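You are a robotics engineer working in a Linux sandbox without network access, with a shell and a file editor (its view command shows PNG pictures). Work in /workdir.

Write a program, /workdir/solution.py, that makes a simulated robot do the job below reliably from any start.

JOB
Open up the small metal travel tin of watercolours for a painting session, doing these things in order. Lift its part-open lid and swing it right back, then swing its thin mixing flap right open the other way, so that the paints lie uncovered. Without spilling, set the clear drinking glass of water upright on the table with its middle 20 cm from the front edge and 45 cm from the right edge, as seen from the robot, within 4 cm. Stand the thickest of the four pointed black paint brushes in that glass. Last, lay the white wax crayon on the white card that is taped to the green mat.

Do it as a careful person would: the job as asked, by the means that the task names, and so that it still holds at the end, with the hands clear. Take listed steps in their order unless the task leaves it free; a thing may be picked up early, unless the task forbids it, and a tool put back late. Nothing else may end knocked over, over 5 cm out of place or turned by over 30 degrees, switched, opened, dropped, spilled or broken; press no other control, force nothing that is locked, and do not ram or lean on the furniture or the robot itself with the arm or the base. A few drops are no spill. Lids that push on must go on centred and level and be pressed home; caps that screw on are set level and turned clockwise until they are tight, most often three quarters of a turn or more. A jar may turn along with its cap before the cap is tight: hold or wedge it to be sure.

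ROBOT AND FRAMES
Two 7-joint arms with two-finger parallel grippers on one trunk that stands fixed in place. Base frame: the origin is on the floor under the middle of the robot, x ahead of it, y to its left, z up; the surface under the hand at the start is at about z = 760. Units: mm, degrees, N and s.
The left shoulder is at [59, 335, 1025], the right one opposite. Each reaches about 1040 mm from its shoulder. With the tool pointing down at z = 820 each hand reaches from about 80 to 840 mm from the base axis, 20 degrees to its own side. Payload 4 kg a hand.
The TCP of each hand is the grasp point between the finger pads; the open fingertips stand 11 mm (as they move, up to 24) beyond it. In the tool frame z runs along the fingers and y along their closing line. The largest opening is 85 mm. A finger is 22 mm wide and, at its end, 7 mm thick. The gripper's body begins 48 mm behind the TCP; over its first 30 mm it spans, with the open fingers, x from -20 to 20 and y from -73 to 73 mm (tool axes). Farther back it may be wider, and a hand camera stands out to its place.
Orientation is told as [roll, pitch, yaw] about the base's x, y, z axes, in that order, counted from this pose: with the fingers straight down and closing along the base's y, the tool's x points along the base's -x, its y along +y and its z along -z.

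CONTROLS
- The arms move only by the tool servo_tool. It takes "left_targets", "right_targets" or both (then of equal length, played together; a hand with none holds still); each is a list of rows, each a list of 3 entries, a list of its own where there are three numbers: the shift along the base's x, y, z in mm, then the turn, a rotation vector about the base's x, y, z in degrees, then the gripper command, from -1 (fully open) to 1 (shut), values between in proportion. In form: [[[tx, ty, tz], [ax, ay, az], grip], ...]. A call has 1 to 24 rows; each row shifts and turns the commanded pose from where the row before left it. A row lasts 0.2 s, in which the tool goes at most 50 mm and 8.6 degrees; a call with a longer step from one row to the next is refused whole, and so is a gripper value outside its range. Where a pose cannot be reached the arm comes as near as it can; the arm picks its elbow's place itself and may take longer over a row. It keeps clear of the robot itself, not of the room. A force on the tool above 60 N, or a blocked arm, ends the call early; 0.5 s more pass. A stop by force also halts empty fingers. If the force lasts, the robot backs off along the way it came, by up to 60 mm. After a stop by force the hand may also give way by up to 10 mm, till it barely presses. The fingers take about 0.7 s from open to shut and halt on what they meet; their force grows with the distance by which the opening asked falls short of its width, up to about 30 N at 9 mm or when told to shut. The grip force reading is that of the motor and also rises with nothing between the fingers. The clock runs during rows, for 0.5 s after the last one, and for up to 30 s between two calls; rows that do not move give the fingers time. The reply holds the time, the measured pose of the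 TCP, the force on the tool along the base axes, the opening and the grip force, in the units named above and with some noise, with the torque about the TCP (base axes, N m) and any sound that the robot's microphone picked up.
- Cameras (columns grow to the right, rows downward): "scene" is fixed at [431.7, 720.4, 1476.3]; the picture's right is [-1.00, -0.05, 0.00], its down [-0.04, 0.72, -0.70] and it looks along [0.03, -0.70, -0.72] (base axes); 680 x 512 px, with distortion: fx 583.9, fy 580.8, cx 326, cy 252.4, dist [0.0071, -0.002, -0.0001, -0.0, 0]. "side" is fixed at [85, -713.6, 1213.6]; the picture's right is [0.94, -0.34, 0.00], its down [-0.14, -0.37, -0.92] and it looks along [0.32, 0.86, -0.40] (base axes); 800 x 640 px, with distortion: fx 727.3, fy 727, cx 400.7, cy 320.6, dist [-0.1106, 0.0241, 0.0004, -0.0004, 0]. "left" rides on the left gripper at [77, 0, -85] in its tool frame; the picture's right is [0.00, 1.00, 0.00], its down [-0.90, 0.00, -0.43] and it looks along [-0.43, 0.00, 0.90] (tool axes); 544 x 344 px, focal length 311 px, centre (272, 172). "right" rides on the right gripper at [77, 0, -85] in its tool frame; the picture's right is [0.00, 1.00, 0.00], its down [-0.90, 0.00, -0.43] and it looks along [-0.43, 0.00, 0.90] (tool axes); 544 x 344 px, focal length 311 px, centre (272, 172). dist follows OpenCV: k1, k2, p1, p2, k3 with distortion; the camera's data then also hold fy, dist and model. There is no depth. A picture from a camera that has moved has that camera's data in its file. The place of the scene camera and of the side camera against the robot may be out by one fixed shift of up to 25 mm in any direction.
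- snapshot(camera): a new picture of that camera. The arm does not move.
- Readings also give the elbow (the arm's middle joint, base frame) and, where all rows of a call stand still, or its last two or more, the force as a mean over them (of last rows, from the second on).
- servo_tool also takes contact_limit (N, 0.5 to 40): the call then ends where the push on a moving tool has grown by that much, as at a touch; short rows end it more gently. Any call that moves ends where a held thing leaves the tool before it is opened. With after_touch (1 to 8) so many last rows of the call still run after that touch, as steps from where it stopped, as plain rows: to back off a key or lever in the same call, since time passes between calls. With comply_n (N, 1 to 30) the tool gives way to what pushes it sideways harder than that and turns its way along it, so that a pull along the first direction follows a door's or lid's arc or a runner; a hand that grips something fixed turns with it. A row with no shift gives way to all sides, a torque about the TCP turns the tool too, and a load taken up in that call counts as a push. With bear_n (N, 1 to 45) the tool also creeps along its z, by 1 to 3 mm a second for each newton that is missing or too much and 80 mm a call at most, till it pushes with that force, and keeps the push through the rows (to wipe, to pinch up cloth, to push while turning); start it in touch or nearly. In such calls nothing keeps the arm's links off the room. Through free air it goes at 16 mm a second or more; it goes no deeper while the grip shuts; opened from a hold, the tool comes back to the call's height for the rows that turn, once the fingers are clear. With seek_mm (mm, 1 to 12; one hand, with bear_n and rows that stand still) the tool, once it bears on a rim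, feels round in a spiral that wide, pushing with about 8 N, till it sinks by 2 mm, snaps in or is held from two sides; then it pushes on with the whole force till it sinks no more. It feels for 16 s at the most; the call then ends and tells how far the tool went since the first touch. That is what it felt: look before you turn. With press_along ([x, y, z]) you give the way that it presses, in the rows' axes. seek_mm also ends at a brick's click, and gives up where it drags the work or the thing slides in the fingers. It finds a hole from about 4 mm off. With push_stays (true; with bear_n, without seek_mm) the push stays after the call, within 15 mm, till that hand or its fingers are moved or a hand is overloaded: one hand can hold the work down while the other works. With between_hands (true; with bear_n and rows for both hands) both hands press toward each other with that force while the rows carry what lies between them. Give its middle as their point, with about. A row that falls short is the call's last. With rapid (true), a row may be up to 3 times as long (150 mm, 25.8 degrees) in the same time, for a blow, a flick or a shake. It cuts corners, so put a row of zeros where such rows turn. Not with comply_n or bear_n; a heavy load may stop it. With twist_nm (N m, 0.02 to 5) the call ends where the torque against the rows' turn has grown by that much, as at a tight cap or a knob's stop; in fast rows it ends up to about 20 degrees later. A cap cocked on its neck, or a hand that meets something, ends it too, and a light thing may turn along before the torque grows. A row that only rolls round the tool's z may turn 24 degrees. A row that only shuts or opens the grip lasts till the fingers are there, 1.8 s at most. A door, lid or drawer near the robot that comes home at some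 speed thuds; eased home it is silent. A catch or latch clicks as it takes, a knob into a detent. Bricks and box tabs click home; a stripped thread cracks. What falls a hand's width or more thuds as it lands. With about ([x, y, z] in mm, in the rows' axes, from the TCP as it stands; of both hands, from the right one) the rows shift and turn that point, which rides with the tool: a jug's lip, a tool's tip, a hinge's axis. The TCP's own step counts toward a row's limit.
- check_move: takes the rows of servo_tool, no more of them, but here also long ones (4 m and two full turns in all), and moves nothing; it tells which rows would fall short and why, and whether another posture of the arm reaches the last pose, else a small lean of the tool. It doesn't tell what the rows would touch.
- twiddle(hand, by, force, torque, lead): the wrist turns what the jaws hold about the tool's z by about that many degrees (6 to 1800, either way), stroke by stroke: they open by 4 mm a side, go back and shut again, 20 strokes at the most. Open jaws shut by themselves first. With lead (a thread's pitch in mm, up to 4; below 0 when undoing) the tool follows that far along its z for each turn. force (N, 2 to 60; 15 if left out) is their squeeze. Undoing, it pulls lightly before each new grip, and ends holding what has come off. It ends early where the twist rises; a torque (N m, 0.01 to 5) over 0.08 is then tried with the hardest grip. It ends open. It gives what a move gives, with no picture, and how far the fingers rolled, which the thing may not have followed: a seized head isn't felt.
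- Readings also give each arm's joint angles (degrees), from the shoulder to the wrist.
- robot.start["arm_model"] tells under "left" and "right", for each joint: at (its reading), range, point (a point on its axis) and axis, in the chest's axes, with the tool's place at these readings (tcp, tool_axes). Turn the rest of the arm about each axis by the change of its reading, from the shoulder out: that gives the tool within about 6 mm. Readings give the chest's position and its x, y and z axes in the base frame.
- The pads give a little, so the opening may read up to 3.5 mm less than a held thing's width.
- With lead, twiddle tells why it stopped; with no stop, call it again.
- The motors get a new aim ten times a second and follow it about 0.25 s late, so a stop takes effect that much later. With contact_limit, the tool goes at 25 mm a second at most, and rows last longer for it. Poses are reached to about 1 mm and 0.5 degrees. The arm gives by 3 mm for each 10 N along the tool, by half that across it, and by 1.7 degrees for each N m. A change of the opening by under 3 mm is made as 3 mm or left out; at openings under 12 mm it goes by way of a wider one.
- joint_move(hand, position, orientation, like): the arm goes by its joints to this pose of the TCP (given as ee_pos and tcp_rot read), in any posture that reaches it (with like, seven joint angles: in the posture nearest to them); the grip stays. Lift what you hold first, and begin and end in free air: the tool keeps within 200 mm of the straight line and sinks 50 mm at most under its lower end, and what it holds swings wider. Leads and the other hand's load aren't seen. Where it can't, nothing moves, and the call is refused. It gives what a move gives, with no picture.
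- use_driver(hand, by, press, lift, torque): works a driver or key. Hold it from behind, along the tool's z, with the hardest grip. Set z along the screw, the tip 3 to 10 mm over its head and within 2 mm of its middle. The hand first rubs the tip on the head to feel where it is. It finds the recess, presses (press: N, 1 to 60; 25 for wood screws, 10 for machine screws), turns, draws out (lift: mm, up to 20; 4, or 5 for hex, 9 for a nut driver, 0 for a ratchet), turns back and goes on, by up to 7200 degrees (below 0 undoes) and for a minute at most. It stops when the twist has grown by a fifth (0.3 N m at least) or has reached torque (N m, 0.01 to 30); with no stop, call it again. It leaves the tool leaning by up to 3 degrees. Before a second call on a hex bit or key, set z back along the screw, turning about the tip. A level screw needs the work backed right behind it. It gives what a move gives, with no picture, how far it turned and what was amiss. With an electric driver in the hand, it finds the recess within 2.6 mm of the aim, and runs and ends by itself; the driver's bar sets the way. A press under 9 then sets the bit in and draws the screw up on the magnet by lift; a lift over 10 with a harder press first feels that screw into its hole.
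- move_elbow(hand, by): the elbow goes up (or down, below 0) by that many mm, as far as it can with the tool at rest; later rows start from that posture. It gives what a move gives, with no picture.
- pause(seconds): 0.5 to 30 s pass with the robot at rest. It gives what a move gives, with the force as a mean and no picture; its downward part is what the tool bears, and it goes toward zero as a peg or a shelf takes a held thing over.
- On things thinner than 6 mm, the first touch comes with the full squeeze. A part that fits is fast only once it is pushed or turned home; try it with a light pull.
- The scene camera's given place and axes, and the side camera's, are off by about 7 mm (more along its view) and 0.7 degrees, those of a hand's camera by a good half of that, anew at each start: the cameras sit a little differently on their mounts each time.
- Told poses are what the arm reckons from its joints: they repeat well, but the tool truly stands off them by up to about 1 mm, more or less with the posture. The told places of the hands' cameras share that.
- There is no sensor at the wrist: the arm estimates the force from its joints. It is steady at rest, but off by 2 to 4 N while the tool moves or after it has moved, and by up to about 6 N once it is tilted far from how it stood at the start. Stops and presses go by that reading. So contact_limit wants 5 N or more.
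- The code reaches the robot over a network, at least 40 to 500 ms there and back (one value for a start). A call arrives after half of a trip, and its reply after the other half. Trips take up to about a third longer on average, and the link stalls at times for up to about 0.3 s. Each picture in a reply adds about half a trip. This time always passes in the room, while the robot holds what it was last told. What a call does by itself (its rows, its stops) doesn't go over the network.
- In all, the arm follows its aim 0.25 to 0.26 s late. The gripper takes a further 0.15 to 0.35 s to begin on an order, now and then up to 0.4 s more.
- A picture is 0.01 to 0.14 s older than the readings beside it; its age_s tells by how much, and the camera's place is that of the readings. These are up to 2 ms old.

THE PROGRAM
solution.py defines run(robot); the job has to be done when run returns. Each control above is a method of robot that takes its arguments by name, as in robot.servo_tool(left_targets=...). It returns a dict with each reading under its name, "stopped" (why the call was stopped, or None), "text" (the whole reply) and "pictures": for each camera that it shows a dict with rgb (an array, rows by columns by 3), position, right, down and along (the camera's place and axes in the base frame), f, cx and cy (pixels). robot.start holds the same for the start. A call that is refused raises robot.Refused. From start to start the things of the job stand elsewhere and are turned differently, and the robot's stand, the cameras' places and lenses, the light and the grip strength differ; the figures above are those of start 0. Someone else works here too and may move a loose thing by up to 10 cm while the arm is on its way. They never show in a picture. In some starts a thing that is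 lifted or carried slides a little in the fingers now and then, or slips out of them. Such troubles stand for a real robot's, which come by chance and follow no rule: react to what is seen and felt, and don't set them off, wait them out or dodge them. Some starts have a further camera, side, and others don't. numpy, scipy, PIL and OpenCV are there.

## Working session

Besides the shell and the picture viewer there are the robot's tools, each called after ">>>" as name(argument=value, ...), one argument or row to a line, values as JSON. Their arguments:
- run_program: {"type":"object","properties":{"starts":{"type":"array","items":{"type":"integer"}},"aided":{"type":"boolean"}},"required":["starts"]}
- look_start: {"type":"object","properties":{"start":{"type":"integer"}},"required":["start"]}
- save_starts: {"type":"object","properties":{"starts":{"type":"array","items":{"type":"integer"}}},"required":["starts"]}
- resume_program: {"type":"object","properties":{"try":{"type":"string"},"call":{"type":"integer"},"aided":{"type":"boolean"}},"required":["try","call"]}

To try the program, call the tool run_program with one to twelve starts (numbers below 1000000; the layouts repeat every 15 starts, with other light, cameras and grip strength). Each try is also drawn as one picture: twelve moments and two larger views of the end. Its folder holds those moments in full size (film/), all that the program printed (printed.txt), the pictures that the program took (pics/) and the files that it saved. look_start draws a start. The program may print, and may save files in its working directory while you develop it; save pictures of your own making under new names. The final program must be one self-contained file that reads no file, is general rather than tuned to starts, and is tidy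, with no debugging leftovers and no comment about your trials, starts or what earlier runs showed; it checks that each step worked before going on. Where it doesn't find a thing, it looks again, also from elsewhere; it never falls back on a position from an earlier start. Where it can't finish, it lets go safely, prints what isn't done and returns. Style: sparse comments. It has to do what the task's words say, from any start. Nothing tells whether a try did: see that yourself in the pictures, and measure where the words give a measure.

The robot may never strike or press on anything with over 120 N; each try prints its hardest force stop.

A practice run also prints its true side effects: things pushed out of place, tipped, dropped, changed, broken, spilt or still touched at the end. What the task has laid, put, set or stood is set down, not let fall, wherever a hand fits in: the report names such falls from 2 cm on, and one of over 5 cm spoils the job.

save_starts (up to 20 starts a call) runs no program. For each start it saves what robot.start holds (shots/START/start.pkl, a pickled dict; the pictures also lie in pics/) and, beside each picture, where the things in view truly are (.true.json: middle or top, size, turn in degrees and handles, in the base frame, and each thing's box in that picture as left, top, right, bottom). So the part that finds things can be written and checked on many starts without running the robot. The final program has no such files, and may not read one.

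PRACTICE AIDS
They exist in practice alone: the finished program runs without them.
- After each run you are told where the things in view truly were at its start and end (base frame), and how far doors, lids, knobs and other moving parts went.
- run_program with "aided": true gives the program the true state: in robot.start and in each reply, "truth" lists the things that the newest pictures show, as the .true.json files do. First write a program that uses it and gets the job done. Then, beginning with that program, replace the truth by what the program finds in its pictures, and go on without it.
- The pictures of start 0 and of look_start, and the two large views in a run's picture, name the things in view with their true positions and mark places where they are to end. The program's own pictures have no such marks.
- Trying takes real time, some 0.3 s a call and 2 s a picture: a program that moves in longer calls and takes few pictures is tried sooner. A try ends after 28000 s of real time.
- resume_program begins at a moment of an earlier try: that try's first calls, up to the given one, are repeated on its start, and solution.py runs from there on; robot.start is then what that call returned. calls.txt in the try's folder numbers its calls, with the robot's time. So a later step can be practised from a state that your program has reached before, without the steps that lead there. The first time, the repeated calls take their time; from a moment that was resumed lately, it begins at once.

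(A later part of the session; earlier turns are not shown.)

```bash
cd /workdir && cat src/20_detect.py
```

```text
# ---------------------------------------------------------------- what the things look like

GREY, ORANGE, COLOUR = np.array([0.3, 0.4, 0.3]), np.array([1.0, 0.0, -1.0]), np.eye(3)
GLASS_RADIUS, GLASS_RIM, GLASS_HEIGHT, GLASS_FLOOR = 40.0, 38.5, 92.0, 12.0
CARD_SIZE, CARD_HEIGHT = (140.0, 108.0), 4.0

# Tin frame: x from the flap's hinge to the lid's. A leaf's side is the sign of its hinge's x.
Leaf = namedtuple("Leaf", "name side length half_width depth")
LID, FLAP = Leaf("lid", 1, 71.0, 61.0, 5.0), Leaf("flap", -1, 62.0, 56.0, 0.0)
HINGE_OFFSET, HINGE_HEIGHT, PAINT_HEIGHT = 34.0, 13.0, 10.0
PANS = [((-18, -47), (104, 53, 37)), ((-18, -31), (46, 50, 73)), ((-18, -14.5), (85, 44, 54)),
        ((-18, 7.5), (233, 143, 7)), ((-18, 27), (59, 48, 71)), ((-18, 48), (120, 38, 46)),
        ((17, -45), (42, 68, 56)), ((17, -25), (215, 41, 39)), ((17, -8.5), (96, 103, 30)),
        ((17, 9.5), (38, 50, 121)), ((17, 27.5), (183, 129, 19)), ((17, 47), (34, 60, 65))]
WARM_PANS, TRAY = [PANS[3][0], PANS[7][0]], 160.0


def chroma(colours):
    red, green, blue = np.moveaxis(np.asarray(colours, np.float32), -1, 0)
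    return np.stack([red - green, (red + green) / 2 - blue], -1)


def shade_and_chroma(colours):
    return np.concatenate([colours.mean(-1, keepdims=True), chroma(colours)], -1)


def mixed(colours, mix):
    return (colours.reshape(-1, 3) @ mix).reshape(colours.shape[:-1] + (-1,))


def bare(colours):
    """Where the table's dark cover shows."""
    return (colours.max(-1) < 115) & (np.abs(chroma(colours)).max(-1) < 20)


def likeness(seen, model, weight):
    """Weighted correlation of each pose's samples with a model; the last axis holds the channels."""
    inner = tuple(range(1, seen.ndim - 1))
    weight = weight[..., None] / (weight.sum(inner, keepdims=True)[..., None] + 1e-6)
    seen, model = (values - (values * weight).sum(inner, keepdims=True) for values in (seen, model))
    both, first, second = ((values * weight).sum(inner).sum(-1) for values in (seen * model, seen ** 2, model ** 2))
    return both / np.sqrt((first + 9.0) * (second + 1e-6))


def peaks(grid, response, count, floor):
    tops = np.argwhere((response >= cv2.dilate(response, disc(4))) & (response > floor))
    order = np.argsort(-response[tuple(tops.T)])[:count]
    return [grid.points[i, j] for i, j in tops[order]]


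def spots(view, grid, height, mix, floor=6.0):
    """Small patches that stand out from their surroundings in this mix of red, green and blue."""
    colours, seen = view.sample(grid.points + height * UP, grid.step)
    image = colours @ np.float32(mix)
    return peaks(grid, (blur(image, 3.2 / grid.step) - blur(image, 10.0 / grid.step)) * seen, 30, floor)


def laid_out(poses, local):
    poses = np.asarray(poses, float).reshape((-1, 3) + (1,) * (local.ndim - 1))
    cos, sin = np.cos(np.radians(poses[:, 2])), np.sin(np.radians(poses[:, 2]))
    x = poses[:, 0] + cos * local[..., 0] - sin * local[..., 1]
    y = poses[:, 1] + sin * local[..., 0] + cos * local[..., 1]
    return np.stack([x, y, np.broadcast_to(TABLE + local[..., 2], x.shape)], -1)


def pinned(anchor, spot, yaw):
    """The pose with this yaw that puts a thing's anchor on the spot."""
    return Pose(*(np.asarray(spot[:2]) - np.asarray(anchor) @ Pose(0, 0, yaw).axes[:2, :2]), yaw)


class Pattern:
    """A thing that is found by scoring poses against a picture."""
    pivot = 0.0

    def best_of(self, view, trials):
        scores = self.score(view, trials)
        return float(scores.max()), Pose(*trials[scores.argmax()])

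    def nudged(self, pose, move):
        return pinned((self.pivot, 0), pose.world([self.pivot, 0, 0])[:2] + move[:2], pose.yaw + move[2])

    def refine(self, view, pose):
        moves = lattice(*[(0, -1, 1)] * 3).reshape(-1, 3)
        score = -1.0
        for step in (4.0, 2.0, 1.0, 0.4):
            for _ in range(8):
                before = score
                score, pose = self.best_of(view, [self.nudged(pose, move * step) for move in moves])
                if score < before + 1e-5:
                    break
        return score, pose

    def search(self, view, grid):
        """Likely poses in one picture as (score, pose), the best first."""
        starts = [self.best_of(view, [pinned(anchor, spot, yaw) for anchor in anchors for yaw in range(0, 360, 5)])
                  for spot, anchors in self.clues(view, grid)]
        starts = [pose for _, pose in sorted(starts, reverse=True)[:5]]
        starts += [self.nudged(pose, (0, 0, 180)) for pose in starts[:2]]
        return sorted((self.refine(view, pose) for pose in starts), reverse=True)


class Paints(Pattern):
    """The tin's two rows of pans, of which the raised leaves may hide one."""
    name, sure = "tin", 0.62

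    def __init__(self):
        self.local = lattice(np.arange(-27.5, 28, 2.5), np.arange(-57.5, 58, 2.5), [PAINT_HEIGHT])[:, :, 0]
        colours = TRAY
        for place, colour in PANS:
            cover = np.clip(((7.5, 6.0) - np.abs(self.local[..., :2] - place)) / 4 + 0.5, 0, 1).prod(-1)
            colours = colours + cover[..., None] * np.subtract(colour, TRAY)
        self.model = shade_and_chroma(colours)

    def clues(self, view, grid):
        return [(spot, WARM_PANS) for spot in spots(view, grid, PAINT_HEIGHT, ORANGE)]

    def rows(self, view, poses):
        colours, seen = view.sample(laid_out(poses, self.local), 2.5)
        looks = shade_and_chroma(colours * seen[..., None])
        deep = np.interp(np.percentile(colours.max(-1), 15, axis=(1, 2)), (110, 170), (1.0, 0.3))
        return [deep * likeness(looks[:, row], self.model[row], np.ones(seen[:, row].shape))
                for row in (slice(0, 9), slice(-9, None))]

    def score(self, view, poses):
        rows = self.rows(view, poses)
        return 0.8 * np.max(rows, 0) + 0.2 * np.min(rows, 0)


class Stick(Pattern):
    """A thin round thing lying down; x runs toward its point.

    Its parts are stretches with the colour mix that they show in; along the marked stretch the stripes must match.
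    """
    sure = 0.66

    def __init__(self, name, outline, stripes, parts, marked, alike, marks):
        self.name, self.outline, self.alike, self.marks = name, np.transpose(outline), alike, marks
        self.ends = outline[0][0], outline[-1][0]
        self.radius, self.pivot = float(self.radius_at(20.0)), float(np.mean(marked))
        along, across = np.arange(self.ends[0] - 15, self.ends[1] + 16, 2.0), np.arange(-12, 13, 2.0)
        self.local = lattice(along, across, [self.radius])[:, :, 0]
        self.axis = lattice(np.linspace(*self.ends, 24), [0], [self.radius]).reshape(-1, 3)
        cover = np.clip((self.radius_at(along)[:, None] - np.abs(across)) / 4 + 0.5, 0, 1).astype(np.float32)
        starts, colours = zip(*stripes)
        body = np.float32(colours)[np.searchsorted(starts, along, "right") - 1]
        self.body = cover[..., None] * blur(body[:, None, :], 0.7)
        self.ground_share = ((1 - cover) * (1 - 0.7 * blur(cover, 1.5)))[..., None]
        self.side = (across > 0).astype(int)
        self.parts = [((along >= low) & (along <= high), np.float32(mix).reshape(3, -1)) for low, high, mix in parts]
        self.marked = (along >= marked[0]) & (along <= marked[1])

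    def radius_at(self, along):
        return np.interp(along, *self.outline, left=-9, right=-9)

    def clues(self, view, grid):
        return [(spot, [(x, 0) for x in anchors]) for mix, anchors in self.marks
                for spot in spots(view, grid, self.radius, mix)]

    def stripes(self, colours):
        core = colours[:, self.marked, 4:-4].mean(2)
        return shade_and_chroma(gaussian_filter1d(core, 1.2, 1) - gaussian_filter1d(core, core.shape[1] / 5, 1))

    def shares(self, view, poses):
        """For each part, the share of its contrast to the ground that the thing explains; and how fitting it looks."""
        colours, seen = view.sample(laid_out(poses, self.local), 3.0)
        sides = median_filter(colours[:, ::3, [0, -1]], (1, 7, 1, 1), mode="nearest")
        ground = sides[:, np.arange(colours.shape[1]) // 3][:, :, self.side]
        seen = seen[:, :, 3:-3].all(2)
        shares = []
        for rows, mix in self.parts:
            weight, around = seen[:, rows, None, None], ground[:, rows]
            rest = mixed(colours[:, rows] - self.ground_share[rows] * around, mix) * weight
            body = mixed(self.body[rows], mix) * weight
            gain = np.clip((rest * body).sum((1, 2, 3)) / ((body ** 2).sum((1, 2, 3)) + 1),
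                           np.maximum(0.4, around.mean((1, 2, 3)) / 230), 1.6)
            misfit = ((rest - gain[:, None, None, None] * body) ** 2).mean((1, 2, 3))
            contrast = ((mixed(colours[:, rows] - around, mix) * weight) ** 2).mean((1, 2, 3))
            shares.append((contrast - misfit) / (contrast + 5.0) * np.minimum(1.0, 2.0 * weight.mean((1, 2, 3))))
        left, right = np.moveaxis(ground[:, self.marked][:, :, [0, -1]].mean(-1), -1, 0)
        lopsided = (np.abs(left - right) / (left + right + 30)).mean(1)
        stripes = likeness(self.stripes(colours), self.stripes(self.body[None]), seen[:, self.marked])
        return np.maximum(shares, 0.0), np.interp(stripes, self.alike, (0.2, 1.0)) * (1 - 0.5 * lopsided)

    def score(self, view, poses):
        shares, fitting = self.shares(view, poses)
        return (0.7 * shares.min(0) + 0.3 * shares.mean(0)) * fitting

    def lies_at(self, view, pose):
        """Whether a picture from between the fingers, which shows only some of it, has it at this pose."""
        offsets = lattice(np.arange(-60, 61, 2), np.arange(-6, 7, 2), [0]).reshape(-1, 3)
        shares = self.shares(view, [(x, y, pose.yaw) for x, y, _ in pose.world(offsets)])[0]
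        best = shares.mean(0).argmax()
        return shares[:, best].max() > 0.4 and abs(offsets[best, 0]) <= 14


WAX, PRINT = (210, 210, 205), (135, 135, 132)
HEAD_OUTLINE = [(30, 5.5), (78, 4.6), (91, 6.0), (100, 4.5), (112, 0.5)]
BRUSH_LOOKS = dict(stripes=[(-200, (48, 48, 49)), (30, (115, 112, 105)), (39, (150, 147, 139)), (78, (180, 122, 44)),
                            (100, (150, 100, 45))], marked=(0, 104), alike=(0.6, 0.92), marks=[(ORANGE, [89])])
BRUSH = Stick("brush", [(-113, 1.7), (-30, 5.4)] + HEAD_OUTLINE, parts=[(-113, 80, COLOUR), (56, 127, ORANGE)],
              **BRUSH_LOOKS)
BRUSH_HEAD = Stick("brush head", [(0, 5.5)] + HEAD_OUTLINE, parts=[(20, 80, COLOUR), (56, 127, ORANGE)], **BRUSH_LOOKS)
CRAYON = Stick("crayon", [(-45, 4.2), (30, 4.2), (44, 1.5)],
               stripes=[(-200, WAX), (-38, PRINT), (-26, WAX), (10, PRINT), (22, WAX)],
               parts=[(-60, -24, COLOUR), (-24, 8, COLOUR), (8, 60, COLOUR)], marked=(-41, 31), alike=(0.3, 0.75),
               marks=[(GREY, [-20, -8, 4, 28]), (-GREY, [-32, 16])])
TIN = Paints()


def leaf_point(tin, leaf, angle, radius, across=0.0):
    angle = np.radians(angle)
    return tin.world(np.stack(np.broadcast_arrays(leaf.side * (HINGE_OFFSET - radius * np.cos(angle)), across,
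                                                  HINGE_HEIGHT + radius * np.sin(angle)), -1))


def leaf_angle(views, tin, leaf):
    """The opening angle at which the leaf's three free edges show best."""
    angles = np.arange(40.0, 181.0, 1.0)[:, None]
    across = np.linspace(-1, 1, 16) * (leaf.half_width - 7)
    radii = np.linspace(0.3, 0.9, 8) * leaf.length
    edges = [leaf_point(tin, leaf, angles, leaf.length, across)]
    edges += [leaf_point(tin, leaf, angles, radii, side * leaf.half_width) for side in (-1, 1)]
    total = 0.0
    for edge in edges:
        strength, count = 0.0, 2.0
        for view in views:
            sight = edge - view.position
            normal = np.cross(sight, edge[:, -1:] - edge[:, :1])
            size = np.maximum(2.0, 2.0 * np.linalg.norm(sight, axis=-1, keepdims=True) / view.focal)
            normal *= size / np.linalg.norm(normal, axis=-1, keepdims=True)
            (first, seen), (second, _) = view.sample(edge + normal), view.sample(edge - normal)
            step = np.abs(np.log((first.mean(-1) + 15) / (second.mean(-1) + 15)))
            strength = strength + (np.minimum(step, 0.6) * seen).sum(1)
            count = count + seen.sum(1)
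        total = total + np.sqrt(strength / count)
    return float(angles[total.argmax(), 0])


def rim_scores(view, grid, lift=0.0):
    """How much of a circle like the glass's rim runs round each place, and how much of it is in sight."""
    colours, seen = view.sample(grid.points + (GLASS_HEIGHT - 1 + lift) * UP, grid.step)
    slope = np.gradient(blur(np.log(colours.mean(-1) + 15.0), 0.7))
    slope = slope[0] + 1j * slope[1]
    lines = slope ** 2 / (np.abs(slope) ** 2 + 0.02 ** 2) * seen
    half = int(45 / grid.step)
    offsets = lattice(*[np.arange(-half, half + 1) * grid.step] * 2) @ [1, 1j]
    ring = np.exp(-0.5 * ((np.abs(offsets) - GLASS_RIM) / 1.3) ** 2)
    ring /= ring.sum()
    radial = ring * np.exp(2j * np.angle(offsets))

    def gather(image, kernel):
        return cv2.filter2D(image.astype(np.float32), -1, kernel.astype(np.float32), borderType=cv2.BORDER_CONSTANT)

    solid = (colours.max(-1) > 130) | (np.abs(chroma(colours)).max(-1) > 25)
    solid = cv2.dilate(cv2.erode(solid.astype(np.uint8), disc(round(2 / grid.step))), disc(round(6 / grid.step)))
    clear = np.clip((0.9 - gather(solid * seen, ring) / (gather(seen, ring) + 0.01)) / 0.3, 0, 1)
    return (gather(lines.real, radial.real) + gather(lines.imag, radial.imag)) * clear, gather(seen, ring)


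def glass_places(views, grid):
    """Places where the pictures together show a rim at the glass's height, the best first."""
    scores, sights = zip(*(rim_scores(view, grid) for view in views))
    total = sum(cv2.dilate(score, disc(1)) for score in scores) / np.sqrt(sum(sights) + 1)
    return peaks(grid, blur(total, 0.7), 3, 0.25)


def rim_near(view, place, within, lift=0.0):
    """The middle of the glass if its rim shows within this distance of the place."""
    grid = Grid.around(place, within + 48, 0.5 if view.position[2] < TABLE + 230 else 1.0)
    scores, sights = rim_scores(view, grid, lift)
    scores = scores / (sights + 0.03) * (np.linalg.norm(grid.points - above(place, 0), axis=-1) < within)
    return next(iter(peaks(grid, scores, 1, 0.3)), None)


def top_view(views, grid, height):
    """The median colour of each place in all pictures that show it; black where none does."""
    colours, seen = map(np.array, zip(*(view.sample(grid.points + height * UP, grid.step) for view in views)))
    ranked = np.sort(np.where(seen[..., None], colours, 999.0), axis=0)
    middle = np.maximum(seen.sum(0) - 1, 0) // 2
    return np.take_along_axis(ranked, middle[None, ..., None], 0)[0] * seen.any(0)[..., None]


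def table_corner(views):
    """The table's near right corner, with x running along its right edge and y along its front edge."""
    grid = Grid.workspace(2.0)
    dark = blur(bare(top_view(views, grid, 0.0)).astype(np.float32), 3.0) > 0.9
    edges = np.zeros((2,) + dark.shape)
    for view in views:
        colours, seen = view.sample(grid.points, grid.step)
        shade, seen = np.log(colours + 15.0), cv2.erode(seen.astype(np.uint8), disc(4)) > 0
        for axis, edge in enumerate(edges):
            step = np.roll(shade, 2, axis) - np.roll(shade, -2, axis)
            lighter = seen & (step[..., 0] > 0.25) & np.roll(dark, -8, axis) & np.roll(dark, -30, axis)
            wood_beyond = step @ ORANGE > 0.15
            edge += lighter * np.where(wood_beyond, 1.0, 0.15 * ~np.roll(bare(colours), 2, axis))
    offsets, fits = np.arange(-1000.0, 1001.0), []
    for yaw in np.arange(-25, 25.1, 0.5):
        axes = Pose(0, 0, yaw).axes[:2]
        votes = gaussian_filter1d([np.histogram(grid.points[edge > 0] @ axis, offsets, weights=edge[edge > 0] ** 0.5)[0]
                                   for edge, axis in zip(edges, axes)], 2.0)
        fits.append((votes.max(1).prod(), votes.max(1).min(), Pose(*(offsets[votes.argmax(1)] @ axes)[:2], yaw)))
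    _, support, corner = max(fits)
    return corner if support > 30 else None


def card_pose(views):
    """The white rectangle with green all round it; x runs along its longer side."""
    grid = Grid.workspace(2.0)
    colours = top_view(views, grid, CARD_HEIGHT)
    green = (colours[..., 1] > 1.2 * colours[..., 0] + 4) & (colours[..., 1] > 0.85 * colours[..., 2])
    white = cv2.morphologyEx((colours.min(-1) > 105).astype(np.uint8), cv2.MORPH_CLOSE, disc(2))
    count, labels = cv2.connectedComponents(cv2.morphologyEx(white, cv2.MORPH_OPEN, disc(6)))
    for label in range(1, count):
        patch = (labels == label).astype(np.uint8)
        centre, size, yaw = cv2.minAreaRect(grid.points[patch > 0][:, :2].astype(np.float32))
        border = cv2.dilate(patch, disc(5)) > cv2.dilate(patch, disc(2))
        if min(size) > 0.8 * CARD_SIZE[1] and 0.9 < max(size) / CARD_SIZE[0] < 1.4 and green[border].mean() > 0.4:
            return Pose(*centre, yaw if size[0] > size[1] else yaw - 90.0)
    return None
```

```bash
cd /workdir && cat src/30_arm.py src/35_room.py
```

```text
# ---------------------------------------------------------------- the arms

OPEN, SHUT = 85.0, 0.0
CRUISE = TABLE + 250.0
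WRIST_RANGE = 172.0


class Trouble(Exception):
    """This attempt went wrong; another may succeed."""


def aim_at(position, yaw, pitch=0.0, roll=0.0):
    """A tool pose as x, y, z, yaw, pitch, roll; the yaw counts whole turns of the wrist too."""
    return np.array([*position, yaw, pitch, roll], float)


def aim_with(point, position, *angles):
    """The tool pose that brings this point of the tool frame to the position."""
    return aim_at(position - tool_axes(*angles) @ point, *angles)


def raised(aim, height):
    return aim + [0, 0, height, 0, 0, 0]


def at_level(aim, level):
    return raised(aim, level - aim[2])


def hand_points(opening):
    """Points that fill the hand, in the tool frame."""
    gap, tip = opening / 2, finger_reach(opening)
    boxes = [(-11, 11, gap + 8, tip - 8, tip), (-11, 11, gap + 16, tip - 36, tip - 14),
             (-19, 19, gap + 32, tip - 50, tip - 38), (-20, 20, gap + 44, tip - 62, tip - 52),
             (-20, 20, 68, -78, tip - 66), (-50, 97, 45, -115, -78), (-50, 80, 50, -260, -125)]
    return np.concatenate([
        lattice(*(np.linspace(low, high, 2 + int((high - low) / 14))
                  for low, high in ((back, front), (-half, half), (top, end)))).reshape(-1, 3)
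        for back, front, half, top, end in boxes])


class Arm:
    def __init__(self, rig, name):
        self.rig, self.name, self.side = rig, name, 1 if name == "left" else -1
        start = rig.robot.start
        joints = np.array(start["arm_model"][name]["point"] + [start["arm_model"][name]["tcp"]])[[1, 3, 5, 7]]
        upper, lower, self.hand_length = np.linalg.norm(np.diff(joints, axis=0), axis=1)
        self.span = upper + lower
        self.shoulder = start["chest position"] + joints[0] @ np.array(start["chest axes"])
        self.camera = (np.array(start["pictures"][name]["position"]) - self.position) @ self.axes
        self.rest = aim_at(self.shoulder * FLAT + (320, self.side * 115, TABLE + 340), self.side * 150)
        self.grip, self.mount = -1.0, None

    def reading(self, key):
        return np.array(self.rig.state[f"{self.name}_{key}"], float)

    @property
    def position(self):
        return self.reading("ee_pos")

    @property
    def axes(self):
        return tool_axes(*self.reading("tcp_rot")[::-1])

    @property
    def opening(self):
        return float(self.reading("opening"))

    @property
    def aim(self):
        roll, pitch, yaw = self.reading("tcp_rot")
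        wound = self.easy_yaw(self.position) - self.side * self.reading("joint angles")[6]
        return aim_at(self.position, wound + wrap(yaw - wound), pitch, roll)

    def outward(self, place):
        return bearing(np.subtract(place[:2], self.shoulder[:2]))

    def easy_yaw(self, place):
        """The tool's yaw at this place with the wrist in the middle of its range."""
        return self.outward(place) + self.side * 167.0

    def wound(self, yaw, place):
        return self.easy_yaw(place) + wrap(yaw - self.easy_yaw(place))

    def reaches(self, aim):
        wrist = aim[:3] - self.hand_length * tool_axes(*aim[3:])[:, 2]
        return (265 < np.linalg.norm(wrist - self.shoulder) < self.span - 10
                and abs(aim[3] - self.easy_yaw(aim)) < WRIST_RANGE)

    def overhead(self, aim):
        """A pose at cruising height above the aim, drawn in as far as the arm's reach asks for."""
        high = at_level(aim, max(aim[2], CRUISE))
        wrist = high[:3] - self.hand_length * tool_axes(*aim[3:])[:, 2] - self.shoulder
        excess = np.hypot(*wrist[:2]) - np.sqrt((self.span - 12) ** 2 - wrist[2] ** 2)
        high[:3] -= max(excess, 0.0) * heading(bearing(wrist))
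        return high

    def rows(self, aims, speed, spin=37.0):
        rows, last = [], self.aim
        for aim in aims:
            seconds = max(np.linalg.norm((aim - last)[:3]) / speed, np.linalg.norm((aim - last)[3:]) / spin)
            for step in np.linspace(last, aim, int(seconds / 0.2) + 2)[1:]:
                swing = turn_between(tool_axes(*last[3:]), tool_axes(*step[3:]))
                rows.append([(step - last)[:3].tolist(), swing.tolist(), self.grip])
                last = step
        return rows

    def still(self, count):
        return [[[0.0] * 3, [0.0] * 3, self.grip]] * count

    def can_go(self, *aims):
        try:
            reply = self.rig.robot.check_move(**{f"{self.name}_targets": self.rows(aims, 750.0, 150.0)})
        except self.rig.robot.Refused:
            return False
        return "fall short" not in reply["text"]

    def go(self, *aims, speed=200.0, touch=None):
        """Move through the aims; with touch (N), stop at a contact and tell whether there was one."""
        if self.rig.play({self: self.rows(aims, speed)}, touch):
            return True
        if (np.linalg.norm(self.position - aims[-1][:3]) > 12
                or np.linalg.norm(turn_between(self.axes, tool_axes(*aims[-1][3:]))) > 5):
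            raise Trouble(f"the {self.name} arm fell short")
        return False

    def route_to(self, aim):
        return [self.overhead(self.aim), self.overhead(aim), aim]

    def travel(self, aim):
        self.go(*self.route_to(aim))

    def rise(self):
        self.go(self.overhead(self.aim), speed=120.0)

    def park(self):
        if apart(self.position, self.rest) > 20:
            self.travel(self.rest)

    def lower(self, aim, speed=15.0):
        """Go down to the aim or to a touch, and tell how far above the aim the tool stays."""
        if self.go(aim, speed=speed, touch=5.0) and self.position[2] - aim[2] > 7:
            self.go(aim, speed=speed, touch=5.0)
        return self.position[2] - aim[2]

    def jaws(self, opening):
        self.grip = 1.0 - 2.0 * opening / OPEN
        self.rig.play({self: self.still(1)})

    def look(self):
        self.rig.play({self: self.still(1)})
        picture = self.rig.robot.snapshot(camera=self.name)["pictures"][self.name]
        return View(picture, self.position, self.axes, self.opening, self.mount)

    def look_down(self, place):
        """A picture of a place from above, as straight as is easy for the arm."""
        distance, outward = min(apart(place, self.shoulder), 810.0), self.outward(place)
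        slant = np.interp(distance, (300, 450), (20, 0))
        camera = above(self.shoulder + (distance + 355 * np.tan(np.radians(slant))) * heading(outward), 355)
        self.travel(aim_with(self.camera, camera, self.wound(outward + 180, place), 22 - slant))
        if self.grip > -1:
            self.jaws(OPEN)
        return self.look()


class Rig:
    """Both arms and the newest readings."""
    SWEEP = [(300, 250, 400, 8, 5), (480, 185, 300, 90, 0), (450, 220, 260, 180, 0), (620, 170, 320, 180, 25)]

    def __init__(self, robot):
        self.robot, self.state = robot, robot.start
        self.arms = self.left, self.right = Arm(self, "left"), Arm(self, "right")

    def play(self, rows, touch=None):
        count = max(map(len, rows.values()))
        rows = {f"{arm.name}_targets": part + arm.still(count - len(part)) for arm, part in rows.items()}
        options = {"contact_limit": touch} if touch else {}
        for first in range(0, count, 24):
            try:
                self.state = self.robot.servo_tool(**{key: part[first:first + 24] for key, part in rows.items()},
                                                   **options)
            except self.robot.Refused as refusal:
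                raise Trouble(f"a move was refused ({refusal})") from refusal
            reason = self.state["stopped"]
            if reason and touch and "changed" in reason:
                return True
            if reason:
                raise Trouble(reason)
        return False

    def wait(self, seconds):
        self.state = self.robot.pause(seconds=seconds)

    def nearest(self, *places):
        return min(self.arms, key=lambda arm: max(apart(place, arm.shoulder) for place in places))

    def only(self, arm):
        """Get the other arm out of this one's way."""
        (self.right if arm is self.left else self.left).park()
        return arm

    def sweep(self, higher=0.0):
        """Pictures of the whole table, by the left and the right camera in turn."""
        views = []
        for arm in self.arms:
            arm.rise()
            arm.grip = -1.0
        for x, y, height, yaw, pitch in self.SWEEP:
            self.play({arm: arm.rows([aim_at((x, arm.side * (y + higher), TABLE + height + higher / 2), arm.side * yaw,
                                             pitch)], 200.0) for arm in self.arms})
            views += [arm.look() for arm in self.arms]
        return views


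# ---------------------------------------------------------------- where there is room

class Grasp(namedtuple("Grasp", "stick along twist pitch opening")):
    """A hold on a lying stick; with a twist of 180 degrees its point is on the camera's side."""

    def aim(self, arm, pose, surface=0.0, roll=0.0):
        tip_height = 1.0 + 11.0 * abs(np.sin(np.radians(self.pitch)))
        place = pose.world([self.along, 0, surface + tip_height])
        return aim_with([0, 0, finger_reach(10.0)], place, arm.wound(pose.yaw + self.twist, place), self.pitch, roll)


class Layout:
    """What is known of the things on the table."""

    def __init__(self, views, corner, card, glass, poses):
        self.corner, self.card, self.glass, self.poses = corner, card, glass, poses
        self.brush_lean = None
        self.grid = Grid.workspace(2.0)
        clutter = ~bare(top_view(views, self.grid, 0.0))
        clutter &= np.minimum(self.from_sticks(self.grid.points), self.from_glass(self.grid.points)) > 12
        clutter = cv2.morphologyEx(clutter.astype(np.uint8), cv2.MORPH_OPEN, disc(2))
        clutter |= ~self.on_table(self.grid.points)
        self.from_clutter = cv2.distanceTransform(1 - clutter, cv2.DIST_L2, 5) * self.grid.step

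    def on_table(self, points):
        return self.corner.local(points)[..., :2].min(-1) > 0

    def from_glass(self, points):
        beside = np.linalg.norm((points - self.glass)[..., :2], axis=-1) - GLASS_RADIUS
        return np.maximum(beside, points[..., 2] - TABLE - GLASS_HEIGHT)

    def from_tin(self, points):
        extent = (HINGE_OFFSET + LID.length, LID.half_width + 2, HINGE_HEIGHT + 2)
        return (np.abs(self.poses[TIN].local(points)) - extent).max(-1)

    def from_sticks(self, points, without=None):
        distance = np.full(points.shape[:-1], np.inf)
        for stick in {BRUSH, CRAYON} - {without}:
            (first, last), radius = self.poses[stick].world(stick.axis[[0, -1]]), stick.radius
            if stick is BRUSH and self.brush_lean is not None:
                first, last, radius = self.glass + 48 * UP, self.glass + 108 * heading(self.brush_lean) + 192 * UP, 18
            share = np.clip((points - first) @ (last - first) / np.sum((last - first) ** 2), 0, 1)[..., None]
            distance = np.minimum(distance, np.linalg.norm(points - first - share * (last - first), axis=-1) - radius)
        return distance

    def clearance(self, points, without):
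        """The distance of points in space from the things of the job, but for one."""
        distance = np.minimum(self.from_tin(points), self.from_sticks(points, without))
        return distance if without == "glass" else np.minimum(distance, self.from_glass(points))

    def hand_clearance(self, aim, opening, without):
        points = aim[:3] + hand_points(opening) @ tool_axes(*aim[3:]).T
        return float(self.clearance(points, without).min()) if points[:, 2].min() > TABLE - 1 else -99.0

    def free(self, points, without):
        """The distance of places on the table from anything else, the edges too."""
        points = points * FLAT + TABLE * UP
        return np.minimum(self.grid.read(self.from_clutter, points), self.clearance(points, without))

    def detour(self, start, end, room, without):
        """A pose to go by so that a carried thing stays over free table as far as it can."""
        def cost(via):
            path = np.concatenate([np.linspace(start, via, 20), np.linspace(via, end, 20)])[:, :3]
            return np.maximum(room - self.free(path, without), 0).sum() + apart(start, via) + apart(via, end)

        aside = aim_at(heading(bearing(end - start) + 90), 0)
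        return min((start + (end - start) * share + aside * offset
                    for share in (0.5, 0.3, 0.7) for offset in (0, 25, -25, 50, -50, 80, -80, 110, -110)), key=cost)

    def free_poses(self, stick, keep_off):
        """Poses at which a stick would lie well clear of everything, the nearest first."""
        old = self.poses[stick]
        offsets = lattice(*[np.arange(-300, 301, 25)] * 2, (0, 45, -45, 90, -90)).reshape(-1, 3)
        points = laid_out(offsets + old, stick.axis)
        room = np.minimum(self.free(points, stick), np.linalg.norm((points - keep_off)[..., :2], axis=-1) - 100).min(1)
        cost = np.linalg.norm(offsets, axis=1) + 12 * np.maximum(50 - room, 0)
        return [Pose(*(offsets[index] + old)) for index in np.argsort(cost) if room[index] > 15]
```

```bash
cd /workdir && cat src/40_job.py; cat dev/wrap.py dev/dat.py pv.py
```

```text
# ---------------------------------------------------------------- the job

GLASS_FROM_FRONT, GLASS_FROM_RIGHT = 200.0, 450.0
GLASS_GRIP, GLASS_LIFT = 70.0, 20.0
ATTEMPTS = 8
WORKING_GRASPS = {
    BRUSH: [Grasp(BRUSH, along, 180, 0, opening) for opening in (30, 22) for along in (-28, -45)],
    CRAYON: [Grasp(CRAYON, -3, twist, 0, opening) for opening in (30, 18) for twist in (0, 180)],
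}
SPARE_GRASPS = {
    stick: [Grasp(stick, along, twist, pitch, 2 * stick.radius + slack)
            for pitch in (0, 20, -20, 40, -40) for slack in (18, 9) for along in alongs for twist in (0, 180)]
    for stick, alongs in ((BRUSH, (0, 25, -30, 50, -55)), (CRAYON, (-3, 14, -20, 26, -36)))
}


class Job:
    """Each step looks first and returns True if it finds its work done; otherwise it does the work."""

    def __init__(self, robot):
        self.rig = Rig(robot)
        self.first_views, self.layout, self.goal = [], None, None
        self.held = None
        self.failures = 0

    # ------------------------------------------------------------ finding things

    def survey(self):
        views = self.rig.sweep(higher=30.0 * (self.failures % 3))
        mounts, support = calibrate(views, [0, 1] * (len(views) // 2))
        if support < 100:
            raise Trouble("the pictures of the table don't fit together")
        self.rig.left.mount, self.rig.right.mount = mounts
        self.first_views = views + self.first_views[:2 * len(views)]
        corner, card = table_corner(self.first_views), card_pose(views)
        if corner is None or card is None:
            raise Trouble("the card isn't in sight" if corner else "the table's edges aren't in sight")
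        glasses = [place for place in glass_places(self.first_views, Grid.workspace(1.5))
                   if corner.local(place)[:2].min() > 0]
        if not glasses:
            raise Trouble("the glass isn't in sight")
        poses = {}
        for thing in (TIN, BRUSH, CRAYON):
            found = []
            for view in (views[::-1] if thing is TIN else views):
                found += [(score, pose) for score, pose in thing.search(view, Grid.workspace(2.0))
                          if score > 0.5 and corner.local(pose.centre)[:2].min() > 0]
                if found and max(found)[0] > thing.sure + 0.1:
                    break
            if not found:
                raise Trouble(f"the {thing.name} isn't in sight")
            poses[thing] = max(found)[1]
        self.layout = Layout(views, corner, card, glasses[0], poses)
        self.goal = corner.world([GLASS_FROM_FRONT, GLASS_FROM_RIGHT, 0])
        return True

    def look_at(self, place, arm):
        if apart(place, arm.shoulder) > 830:
            arm = self.rig.nearest(place)
        return self.rig.only(arm).look_down(place)

    def looks(self, place, arm):
        """Pictures for a search: from above the place, then from around it, then of the whole table."""
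        yield self.look_at(place, arm)
        for yaw in (90, 0, -90, 180):
            yield self.look_at(np.maximum(place + 130 * heading(yaw), (300, -np.inf, 0)), arm)
        yield from self.rig.sweep()

    def is_new(self, thing, score, pose):
        """Whether a faint find is something that wasn't there at first and isn't the tin or the glass."""
        return (thing is not TIN and self.layout.clearance(pose.centre, thing) > 3
                and max(thing.refine(view, pose)[0] for view in self.first_views) < 0.6 * score)

    def seek(self, thing, arm):
        last, faint = self.layout.poses[thing], []
        for count, view in enumerate(self.looks(last.centre, arm)):
            score, pose = thing.refine(view, last)
            if score > thing.sure or (score > 0.45 and apart(pose, last) < 5):
                return pose
            for grid in (Grid.around(last, 80, 2.0), Grid.around(last, 260, 2.0) if count < 5 else Grid.workspace(2.0)):
                for score, pose in thing.search(view, grid):
                    if score < 0.42 or not self.layout.on_table(pose.centre):
                        continue
                    seen_before = any(earlier < count and apart(pose, other) < 6 for earlier, other in faint)
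                    if score > thing.sure or (count >= 4 and seen_before and self.is_new(thing, score, pose)):
                        return pose
                    faint.append((count, pose))
        raise Trouble(f"the {thing.name} isn't in sight")

    def find(self, thing, arm):
        """Where a thing lies, once two pictures agree on it."""
        for _ in range(6):
            last = self.layout.poses[thing]
            pose = self.layout.poses[thing] = self.seek(thing, arm)
            if apart(pose, last) < 5 and abs(wrap(pose.yaw - last.yaw)) < 5:
                return pose
        raise Trouble(f"the {thing.name} doesn't come to rest")

    def find_glass(self, arm):
        """Where the glass stands, and a picture of it from above."""
        views = []
        for view in self.looks(self.layout.glass, arm):
            views.append(view)
            guesses = [self.layout.glass] if len(views) == 1 else glass_places(views, Grid.workspace(1.5))
            for guess in [guess for guess in guesses if self.layout.on_table(guess)][:1]:
                overhead = view if len(views) == 1 else self.look_at(guess, arm)
                place = rim_near(overhead, guess, 10)
                if place is not None:
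                    self.layout.glass = place
                    return place, overhead
        raise Trouble("the glass isn't in sight")

    def find_card(self, arm):
        for view in self.looks(self.layout.card.centre, arm):
            card = card_pose([view])
            if card:
                self.layout.card = card
                return card
        raise Trouble("the card isn't in sight")

    # ------------------------------------------------------------ the tin

    def open_lid(self):
        return self.open_leaf(LID)

    def open_flap(self):
        return self.open_leaf(FLAP)

    def open_leaf(self, leaf):
        arm = self.rig.nearest(self.layout.poses[TIN])
        tin = self.find(TIN, arm)
        views = [arm.look(), self.look_at(tin.world([-40, 80 * arm.side, 0]), arm)]
        angle = leaf_angle(views, tin, leaf)
        if angle > 165 and TIN.rows(views[0], [tin])[leaf.side > 0] > 0.6:
            return True
        self.swing(arm, tin, leaf, min(angle, 150.0))
        return False

    def swing(self, arm, tin, leaf, angle):
        """Reach in behind the leaf's free edge with shut fingers and lead it round its hinge."""
        facing = np.cos(np.radians(tin.yaw - arm.outward(tin))) > 0
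        angles = arm.wound(tin.yaw + 180 * facing, tin), 25.0
        sideways, _, forward = tool_axes(*angles).T
        tip = [0, 0, finger_reach(SHUT)]

        def inward(angle):
            return leaf_point(tin, leaf, angle - 90, 1) - leaf_point(tin, leaf, angle, 0)

        def touching(angle):
            stand_off = 11 * abs(sideways @ inward(angle)) - leaf.depth
            return aim_with(tip, leaf_point(tin, leaf, angle, 49) + stand_off * inward(angle), *angles)

        entry = leaf_point(tin, leaf, angle, leaf.length - 5) + 20 * inward(angle)
        arm.travel(aim_with(tip, entry - 60 * forward, *angles))
        arm.jaws(SHUT)
        if arm.go(aim_with(tip, entry, *angles), speed=25, touch=5):
            raise Trouble("the fingers met the tin")
        last = 150.0 if angle < 120 else 168.0
        arm.go(*map(touching, np.linspace(angle + 5, last, 6)), speed=30, touch=8)
        arm.rise()

    # ------------------------------------------------------------ the glass

    def place_glass(self):
        arm = self.rig.nearest(self.layout.glass, self.goal)
        glass, _ = self.find_glass(arm)
        if apart(glass, self.goal) < (25 if self.layout.brush_lean is None else 38):
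            return True
        if self.layout.brush_lean is not None:
            raise Trouble("the glass has moved with the brush in it")
        for stick in (BRUSH, CRAYON):
            if np.linalg.norm(self.layout.poses[stick].world(stick.axis) - self.goal, axis=1).min() < GLASS_RADIUS:
                self.move_aside(stick, self.find(stick, arm))
                return False
        choices = self.goal + lattice(*[(0, -14, 14)] * 2, [0]).reshape(-1, 3)
        target = choices[np.minimum(self.layout.from_sticks(choices), GLASS_RADIUS + 10).argmax()]
        arm = self.rig.only(self.rig.nearest(glass, target))
        self.take_glass(arm, glass)
        self.carry_glass(arm, target)
        self.let_go()
        return False

    def take_glass(self, arm, glass):
        """The glass all but fills the jaws, so the hand centres itself on the rim before it goes down."""
        yaw = arm.easy_yaw(glass)
        arm.travel(aim_at(above(glass, GLASS_HEIGHT + 23), yaw))
        for _ in range(4):
            glass = rim_near(arm.look(), glass, 12)
            if glass is None:
                raise Trouble("the glass has moved")
            if abs((glass - arm.position) @ arm.axes[:, 1] - 0) < 0.7 and apart(glass, arm.position) < 2:
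                break
            arm.go(aim_at(above(glass, GLASS_HEIGHT + 23), yaw), speed=30)
        if arm.go(aim_at(above(glass, GLASS_GRIP), yaw), speed=25, touch=5):
            raise Trouble("a finger met the glass")
        if rim_near(arm.look(), glass, 6) is None:
            raise Trouble("the glass isn't between the fingers")
        arm.jaws(SHUT)
        self.held = arm, arm.position[2]
        if not 72 < arm.opening < 83:
            raise Trouble("the fingers don't hold the glass")

    def carry_glass(self, arm, target):
        start = raised(arm.aim, GLASS_LIFT) * (1, 1, 1, 1, 0, 0)
        end = aim_at(above(target, start[2] - TABLE), start[3])
        via = self.layout.detour(start, end, GLASS_RADIUS + 15, "glass")
        arm.go(start, speed=30)
        for first, last in ((start, via), (via, end)):
            for aim in np.linspace(first, last, int(apart(first, last) / 90) + 2)[1:]:
                if rim_near(arm.look(), arm.position, 8, GLASS_LIFT) is None:
                    raise Trouble("the glass has slid in the fingers")
                try:
                    arm.go(aim, speed=60)
                finally:
                    self.layout.glass = above(arm.position, 0)

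    # ------------------------------------------------------------ brush and crayon

    def holds(self, pose, grasps, arms):
        """The grasps for which there is room and reach, each with its arm and aim."""
        for grasp, arm in product(grasps, arms):
            aim = grasp.aim(arm, pose)
            way_in = np.linspace(aim, arm.overhead(aim), 8)
            if (arm.reaches(raised(aim, 30))
                    and all(self.layout.hand_clearance(step, grasp.opening, grasp.stick) > 3 for step in way_in)):
                yield grasp, arm, aim

    def pick(self, grasp, arm, aim, pose):
        stick = grasp.stick
        self.rig.only(arm).travel(arm.overhead(aim))
        arm.jaws(grasp.opening)
        arm.go(raised(aim, 25), speed=150)
        if arm.go(aim, speed=25, touch=5):
            if arm.position[2] - aim[2] > 6:
                raise Trouble(f"a finger met something beside the {stick.name}")
            arm.go(raised(arm.aim, 2), speed=25)
        if grasp in WORKING_GRASPS[stick] and not stick.lies_at(arm.look(), pose):
            raise Trouble(f"the {stick.name} isn't between the fingers")
        arm.jaws(SHUT)
        if not -3.5 < arm.opening - 2 * stick.radius_at(grasp.along) < 3:
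            raise Trouble(f"the fingers missed the {stick.name}")
        self.held = arm, aim[2]
        arm.go(raised(aim, 30), speed=50)

    def lay(self, grasp, arm, aim, pose):
        """Carry a stick as low as the hand has room, and set it down."""
        start, end = arm.aim, raised(aim, 26)
        way = [start, self.layout.detour(start, end, 60, grasp.stick), end]
        steps = np.concatenate([np.linspace(*leg, 12) for leg in zip(way, way[1:])])
        held = (self.layout.poses[grasp.stick].world(grasp.stick.axis) + 30 * UP - arm.position) @ arm.axes

        def has_room(step):
            return (self.layout.hand_clearance(step, 10, grasp.stick) > 5
                    and self.layout.clearance(step[:3] + held @ tool_axes(*step[3:]).T, grasp.stick).min() > 4)

        if not all(arm.reaches(step) and has_room(step) for step in steps[1:-1]):
            way = arm.route_to(end)
        try:
            arm.go(*way, speed=100)
        except Trouble:
            self.layout.poses[grasp.stick] = Pose(*arm.position[:2], pose.yaw)
            raise
        self.layout.poses[grasp.stick] = pose
        self.held = arm, aim[2]
        self.let_go(grasp.opening)

    def move_aside(self, stick, pose):
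        """Take a stick by any hold and lay it where it is out of the way and easy to take properly."""
        spots = self.layout.free_poses(stick, self.goal)
        left = self.rig.left
        for grasp, arm, aim in self.holds(pose, SPARE_GRASPS[stick], self.rig.arms):
            if not arm.can_go(*arm.route_to(aim)):
                continue
            for spot in spots:
                drop = grasp.aim(arm, spot)
                if (arm.reaches(raised(drop, 60)) and abs(drop[3] - aim[3]) < 100
                        and abs(drop[3] - arm.easy_yaw(drop)) < WRIST_RANGE - 25
                        and any(abs(later[3] - left.easy_yaw(later)) < WRIST_RANGE - 35 and left.reaches(raised(later, 90))
                                for _, _, later in self.holds(spot, WORKING_GRASPS[stick][:2], [left]))):
                    self.pick(grasp, arm, aim, pose)
                    self.lay(grasp, arm, drop, spot)
                    return
        raise Trouble(f"there is no room to take the {stick.name}")

    def stand_brush(self):
        arm = self.rig.left
        glass, view = self.find_glass(arm)
        bristles = [spot for spot in spots(view, Grid.around(glass, 60, 1.0), GLASS_FLOOR + 18, ORANGE, 10.0)
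                    if apart(spot, glass) < 27]
        self.layout.brush_lean = bearing(glass - bristles[0]) if bristles else None
        if bristles:
            return True
        if apart(glass, self.goal) > 30:
            self.place_glass()
            return False
        pose = self.find(BRUSH, arm)
        for grasp, _, aim in self.holds(pose, WORKING_GRASPS[BRUSH], [arm]):
            if arm.can_go(*arm.route_to(aim)):
                self.pick(grasp, arm, aim, pose)
                self.insert_brush(arm, grasp)
                return False
        self.move_aside(BRUSH, pose)
        return False

    def insert_brush(self, arm, grasp):
        """Tip the brush up, put its point in the corner of the glass's floor and lean it on the rim."""
        glass = self.layout.glass
        lean = arm.wound(arm.outward(glass) - 73, glass)
        pad = np.array([0, 0, finger_reach(10.0) + 1 - BRUSH.radius])
        tip, droop = pad + (BRUSH.ends[1] - grasp.along, 0, 0), 0.0

        def aim(place, out, height, slope):
            return aim_with(tip, above(place + out * heading(lean), height), lean, droop - slope)

        beside = glass + 110 * heading(lean + 210)
        arm.go(arm.overhead(arm.aim), at_level(aim_at(beside + 40 * heading(lean), lean), CRUISE),
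               aim(beside, 0, GLASS_HEIGHT + 40, 62), aim(glass, 0, GLASS_HEIGHT + 40, 62), speed=150)
        view = self.watch(above(glass, GLASS_HEIGHT + 40), lean + 75)
        glass = rim_near(view, glass, 15)
        if glass is None:
            raise Trouble("the glass has moved")
        tip, droop = self.brush_in_hand(arm, view, pad, grasp)
        arm.go(aim(glass, 0, GLASS_HEIGHT + 25, 62), aim(glass, -12, GLASS_HEIGHT - 35, 62), speed=50)
        arm.go(aim(glass, -20, GLASS_FLOOR + 18, 62), aim(glass, -27, GLASS_FLOOR + 1, 54), speed=20, touch=6)
        if (arm.position + arm.axes @ tip)[2] > TABLE + GLASS_FLOOR + 15:
            raise Trouble("the brush met something on its way into the glass")
        arm.jaws(30)
        self.held, self.layout.brush_lean = None, lean
        arm.go(arm.aim - aim_at(70 * arm.axes[:, 2], 0), speed=60)
        arm.go(at_level(arm.aim, CRUISE + 15))

    def watch(self, point, direction):
        """A slanting picture of a point from this direction, by the right hand."""
        arm = self.rig.right
        camera = point + 235 * heading(direction) + 260 * UP
        arm.travel(aim_with(arm.camera, camera, arm.wound(direction + 180, camera), -10))
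        view = arm.look()
        arm.park()
        return view

    @staticmethod
    def brush_in_hand(arm, view, pad, grasp):
        """The brush's point in the tool frame, and the angle by which it droops from its hold."""
        plane = np.array([(1, 0, 0), (0, 0, -1), (0, 1, 0)], float)
        view = view.relative(arm.position + arm.axes @ (pad - BRUSH.radius * plane[2]), plane @ arm.axes.T)
        trials = [pinned((grasp.along + slide, 0), (0, 0), yaw) for slide in range(-40, 21, 4) for yaw in range(-36, 13, 2)]
        score, pose = BRUSH_HEAD.refine(view, BRUSH_HEAD.best_of(view, trials)[1])
        reach = pose.world([BRUSH.ends[1], 0, 0])[:2]
        if score < 0.4 or np.linalg.norm(reach) < 122:
            raise Trouble("the brush doesn't sit right in the fingers")
        return pad + reach @ plane[:2], -bearing(reach)

    def lay_crayon(self):
        arm = self.rig.left
        card = self.find_card(arm)
        pose = self.find(CRAYON, arm)
        if (np.abs(card.local(pose.world(CRAYON.axis))[:, :2]) < np.divide(CARD_SIZE, 2)).all():
            return True
        spots = [(Pose(*card.world([short, 0, 0])[:2], card.yaw + yaw), roll)
                 for short in (0, -12, 12, -24, 24) for roll in (0, 4, -4, 8, -8) for yaw in (90, -90)]
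        plans = []
        for grasp, _, aim in self.holds(pose, WORKING_GRASPS[CRAYON], [arm]):
            for spot, roll in spots:
                drop = grasp.aim(arm, spot, CARD_HEIGHT, roll)
                if arm.reaches(raised(drop, 30)):
                    cost = abs(drop[3] - aim[3]) + 10 * (apart(spot, card) + abs(roll) - 3 * grasp.opening)
                    plans.append((cost, grasp, aim, drop, spot))
        for _, grasp, aim, drop, spot in sorted(plans, key=lambda plan: plan[0])[:12]:
            if arm.can_go(*arm.route_to(aim), drop):
                self.pick(grasp, arm, aim, pose)
                self.lay(grasp, arm, drop, spot)
                return False
        self.move_aside(CRAYON, pose)
        return False

    # ------------------------------------------------------------ the order of things

    def let_go(self, opening=None):
        """Set down what is held, open the fingers and draw the hand up."""
        arm, level = self.held
        if arm.opening > 3:
            arm.lower(at_level(arm.aim, level - 3), speed=12)
        arm.jaws(opening or min(arm.opening + 20, OPEN))
        self.held = None
        arm.go(raised(arm.aim, 35), speed=50)
        arm.rise()

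    def make_safe(self):
        try:
            if self.held:
                self.let_go()
            for arm in self.rig.arms:
                arm.jaws(min(arm.opening + 10, OPEN))
                arm.rise()
        except Trouble as trouble:
            print(f"While letting go: {trouble}")

    def complete(self, step):
        self.failures = 0
        for _ in range(ATTEMPTS):
            try:
                if step():
                    return True
            except Trouble as trouble:
                print(f"Trouble: {trouble}")
                self.failures += 1
                self.make_safe()
        return False

    def run(self):
        steps = [("open the lid", self.open_lid), ("open the flap", self.open_flap),
                 ("place the glass", self.place_glass), ("stand the brush in the glass", self.stand_brush),
                 ("lay the crayon on the card", self.lay_crayon)]
        to_do = list(steps)
        if self.complete(self.survey):
            while to_do and self.complete(to_do[0][1]):
                to_do.pop(0)
        if not to_do:
            to_do = [(name, step) for name, step in steps if not self.complete(step)]
        for arm in self.rig.arms:
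            self.complete(lambda: arm.park() or True)
        print("Not done: " + "; ".join(name for name, _ in to_do) if to_do else "All done.")


def run(robot):
    Job(robot).run()


import builtins, pickle, time, traceback, functools
np.set_printoptions(suppress=True, precision=1, linewidth=250)
LOG = open('log.txt', 'w'); DATA = []; CTX = []; RIG = []; TRUTH = {}
def log(*a): builtins.print('%6.1f' % (RIG[0].state['time'] if RIG else 0), ' ' * len(CTX), *a, file=LOG, flush=True)
def print(*a): log('PRINT', *a); builtins.print('%.0f' % RIG[0].state['time'], *[str(x)[:90] for x in a])
def short(x):
    if isinstance(x, (Arm, Stick, Paints, Leaf)): return x.name
    if isinstance(x, (float, np.floating)): return '%.2f' % x if abs(x) < 2 else '%.1f' % x
    if isinstance(x, (tuple, list)): return '(' + ' '.join(short(y) for y in x[:8]) + ')'
    if isinstance(x, (View, Grid, Job, Layout, Rig)): return '.'
    return str(x)[:70]
def trace(owner, name, enter=False):
    g = globals()
    f = g[name] if owner is None else getattr(owner, name)
    @functools.wraps(f)
    def w(*a, **k):
        if enter: log('>', name, short(a))
        CTX.append(name)
        try: r = f(*a, **k)
        except Exception as e:
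            CTX.pop(); log('!', name, '' if enter else short(a), repr(e)[:200]); raise
        CTX.pop(); log('<', name, '' if enter else short(a), '=', short(r)); return r
    if owner is None: g[name] = w
    else: setattr(owner, name, staticmethod(w) if isinstance(owner.__dict__.get(name), staticmethod) else w)
for n, f in list(vars(Job).items()):
    if not n.startswith('_') and n not in ('looks', 'holds', 'run', 'complete', 'look_at') and (callable(f) or isinstance(f, staticmethod)): trace(Job, n, True)
for n in ('calibrate', 'leaf_angle', 'rim_near', 'glass_places', 'table_corner', 'card_pose'): trace(None, n)
trace(Stick, 'lies_at'); trace(Arm, 'can_go')
_search = Pattern.search; _refine = Pattern.refine; _peaks = peaks
def search(s, v, g):
    CTX.append('search'); r = _search(s, v, g); CTX.pop(); log('search', s.name, short(r[:3])); return r
def refine(s, v, p):
    r = _refine(s, v, p)
    if CTX[-1] != 'search': log('refine', s.name, short(r))
    return r
def peaks(grid, response, count, floor):
    if CTX[-1] in ('rim_near', 'stand_brush', 'glass_places', 'bristles_in'): log('peak %.2f' % response.max())
    return _peaks(grid, response, count, floor)
Pattern.search = search; Pattern.refine = refine
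_play = Rig.play
def play(s, rows, touch=None):
    if not RIG: RIG.append(s)
    try: return _play(s, rows, touch)
    finally:
        for arm, part in rows.items():
            if len(part) > 1 or CTX[-1:] != ['look']:
                log('  ', arm.name, len(part), arm.aim, 'F', arm.reading('wrist_force'), 'w', arm.opening, 'q', arm.reading('joint angles').astype(int), (s.state['stopped'] or '')[:90])
Rig.play = play
_look = Arm.look; _View = View.__init__
def vinit(s, picture, *a):
    _View(s, picture, *a)
    DATA.append(dict(ctx=list(CTX), pic=picture, args=a, time=RIG[0].state['time'])); log('pic', len(DATA) - 1)
def look(s):
    CTX.append('look')
    try: return _look(s)
    finally: CTX.pop()
Arm.look = look; View.__init__ = vinit
def run(robot):
    t0 = time.process_time()
    try: Job(robot).run()
    except Exception: log(traceback.format_exc()); builtins.print(traceback.format_exc()[-600:])
    finally: pickle.dump(DATA, open('data.pkl', 'wb')); log('cpu', time.process_time() - t0)
import pickle,glob,numpy as np,cv2
def runs(pat='runs/00[67]_*'): return sorted(glob.glob(pat),key=lambda d:int(d.split('start')[1]))
def load(d): return pickle.load(open(d+'/data.pkl','rb'))
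def sheet(ims,out,cols=3,scale=1.,labels=None):
    ims=[np.ascontiguousarray(np.clip(i,0,255).astype(np.uint8)) for i in ims]
    ims=[cv2.cvtColor(i,cv2.COLOR_GRAY2RGB) if i.ndim==2 else i for i in ims]
    ims=[cv2.resize(i,None,fx=scale,fy=scale,interpolation=cv2.INTER_AREA if scale<1 else cv2.INTER_CUBIC) for i in ims]
    h=max(i.shape[0] for i in ims);w=max(i.shape[1] for i in ims)
    W=np.zeros((h*((len(ims)+cols-1)//cols),w*cols,3),np.uint8)
    for k,i in enumerate(ims):
        if labels: cv2.putText(i,str(labels[k]),(3,12),0,.4,(255,255,0),1)
        W[h*(k//cols):h*(k//cols)+i.shape[0],w*(k%cols):w*(k%cols)+i.shape[1]]=i
    cv2.imwrite(out,W[...,::-1])
def lib(parts='0*,1*,2*'):
    import types
    m=types.ModuleType('m')
    for p in parts.split(','):
        for f in sorted(glob.glob('/workdir/src/'+p+'.py')): exec(compile(open(f).read(),f,'exec'),m.__dict__)
    return m
def view(m,d,mount=None):
    h=d['cam'];r=d['st'][h+'_tcp_rot']
    return m.View(d['pic'],np.array(d['st'][h+'_ee_pos']),m.tool_axes(r[2],r[1],r[0]),d['st'][h+'_opening'],None if mount is None else mount[int(h=='right')])
def mounts(r): return np.load(r+'/mount.npy')
np.set_printoptions(suppress=True,precision=2,linewidth=200)
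import sys;sys.path.insert(0,'/workdir/dev')
from dat import *
r=glob.glob('runs/'+sys.argv[1])[0];D=load(r);I=[int(i) for i in sys.argv[2].split(',')]
sheet([D[i]['pic']['rgb'] for i in I],'v/a.png',int(sys.argv[3]) if len(sys.argv)>3 else 3,float(sys.argv[4]) if len(sys.argv)>4 else .7,['%d %s'%(i,'/'.join(D[i]['ctx'][:-1])) for i in I])
```

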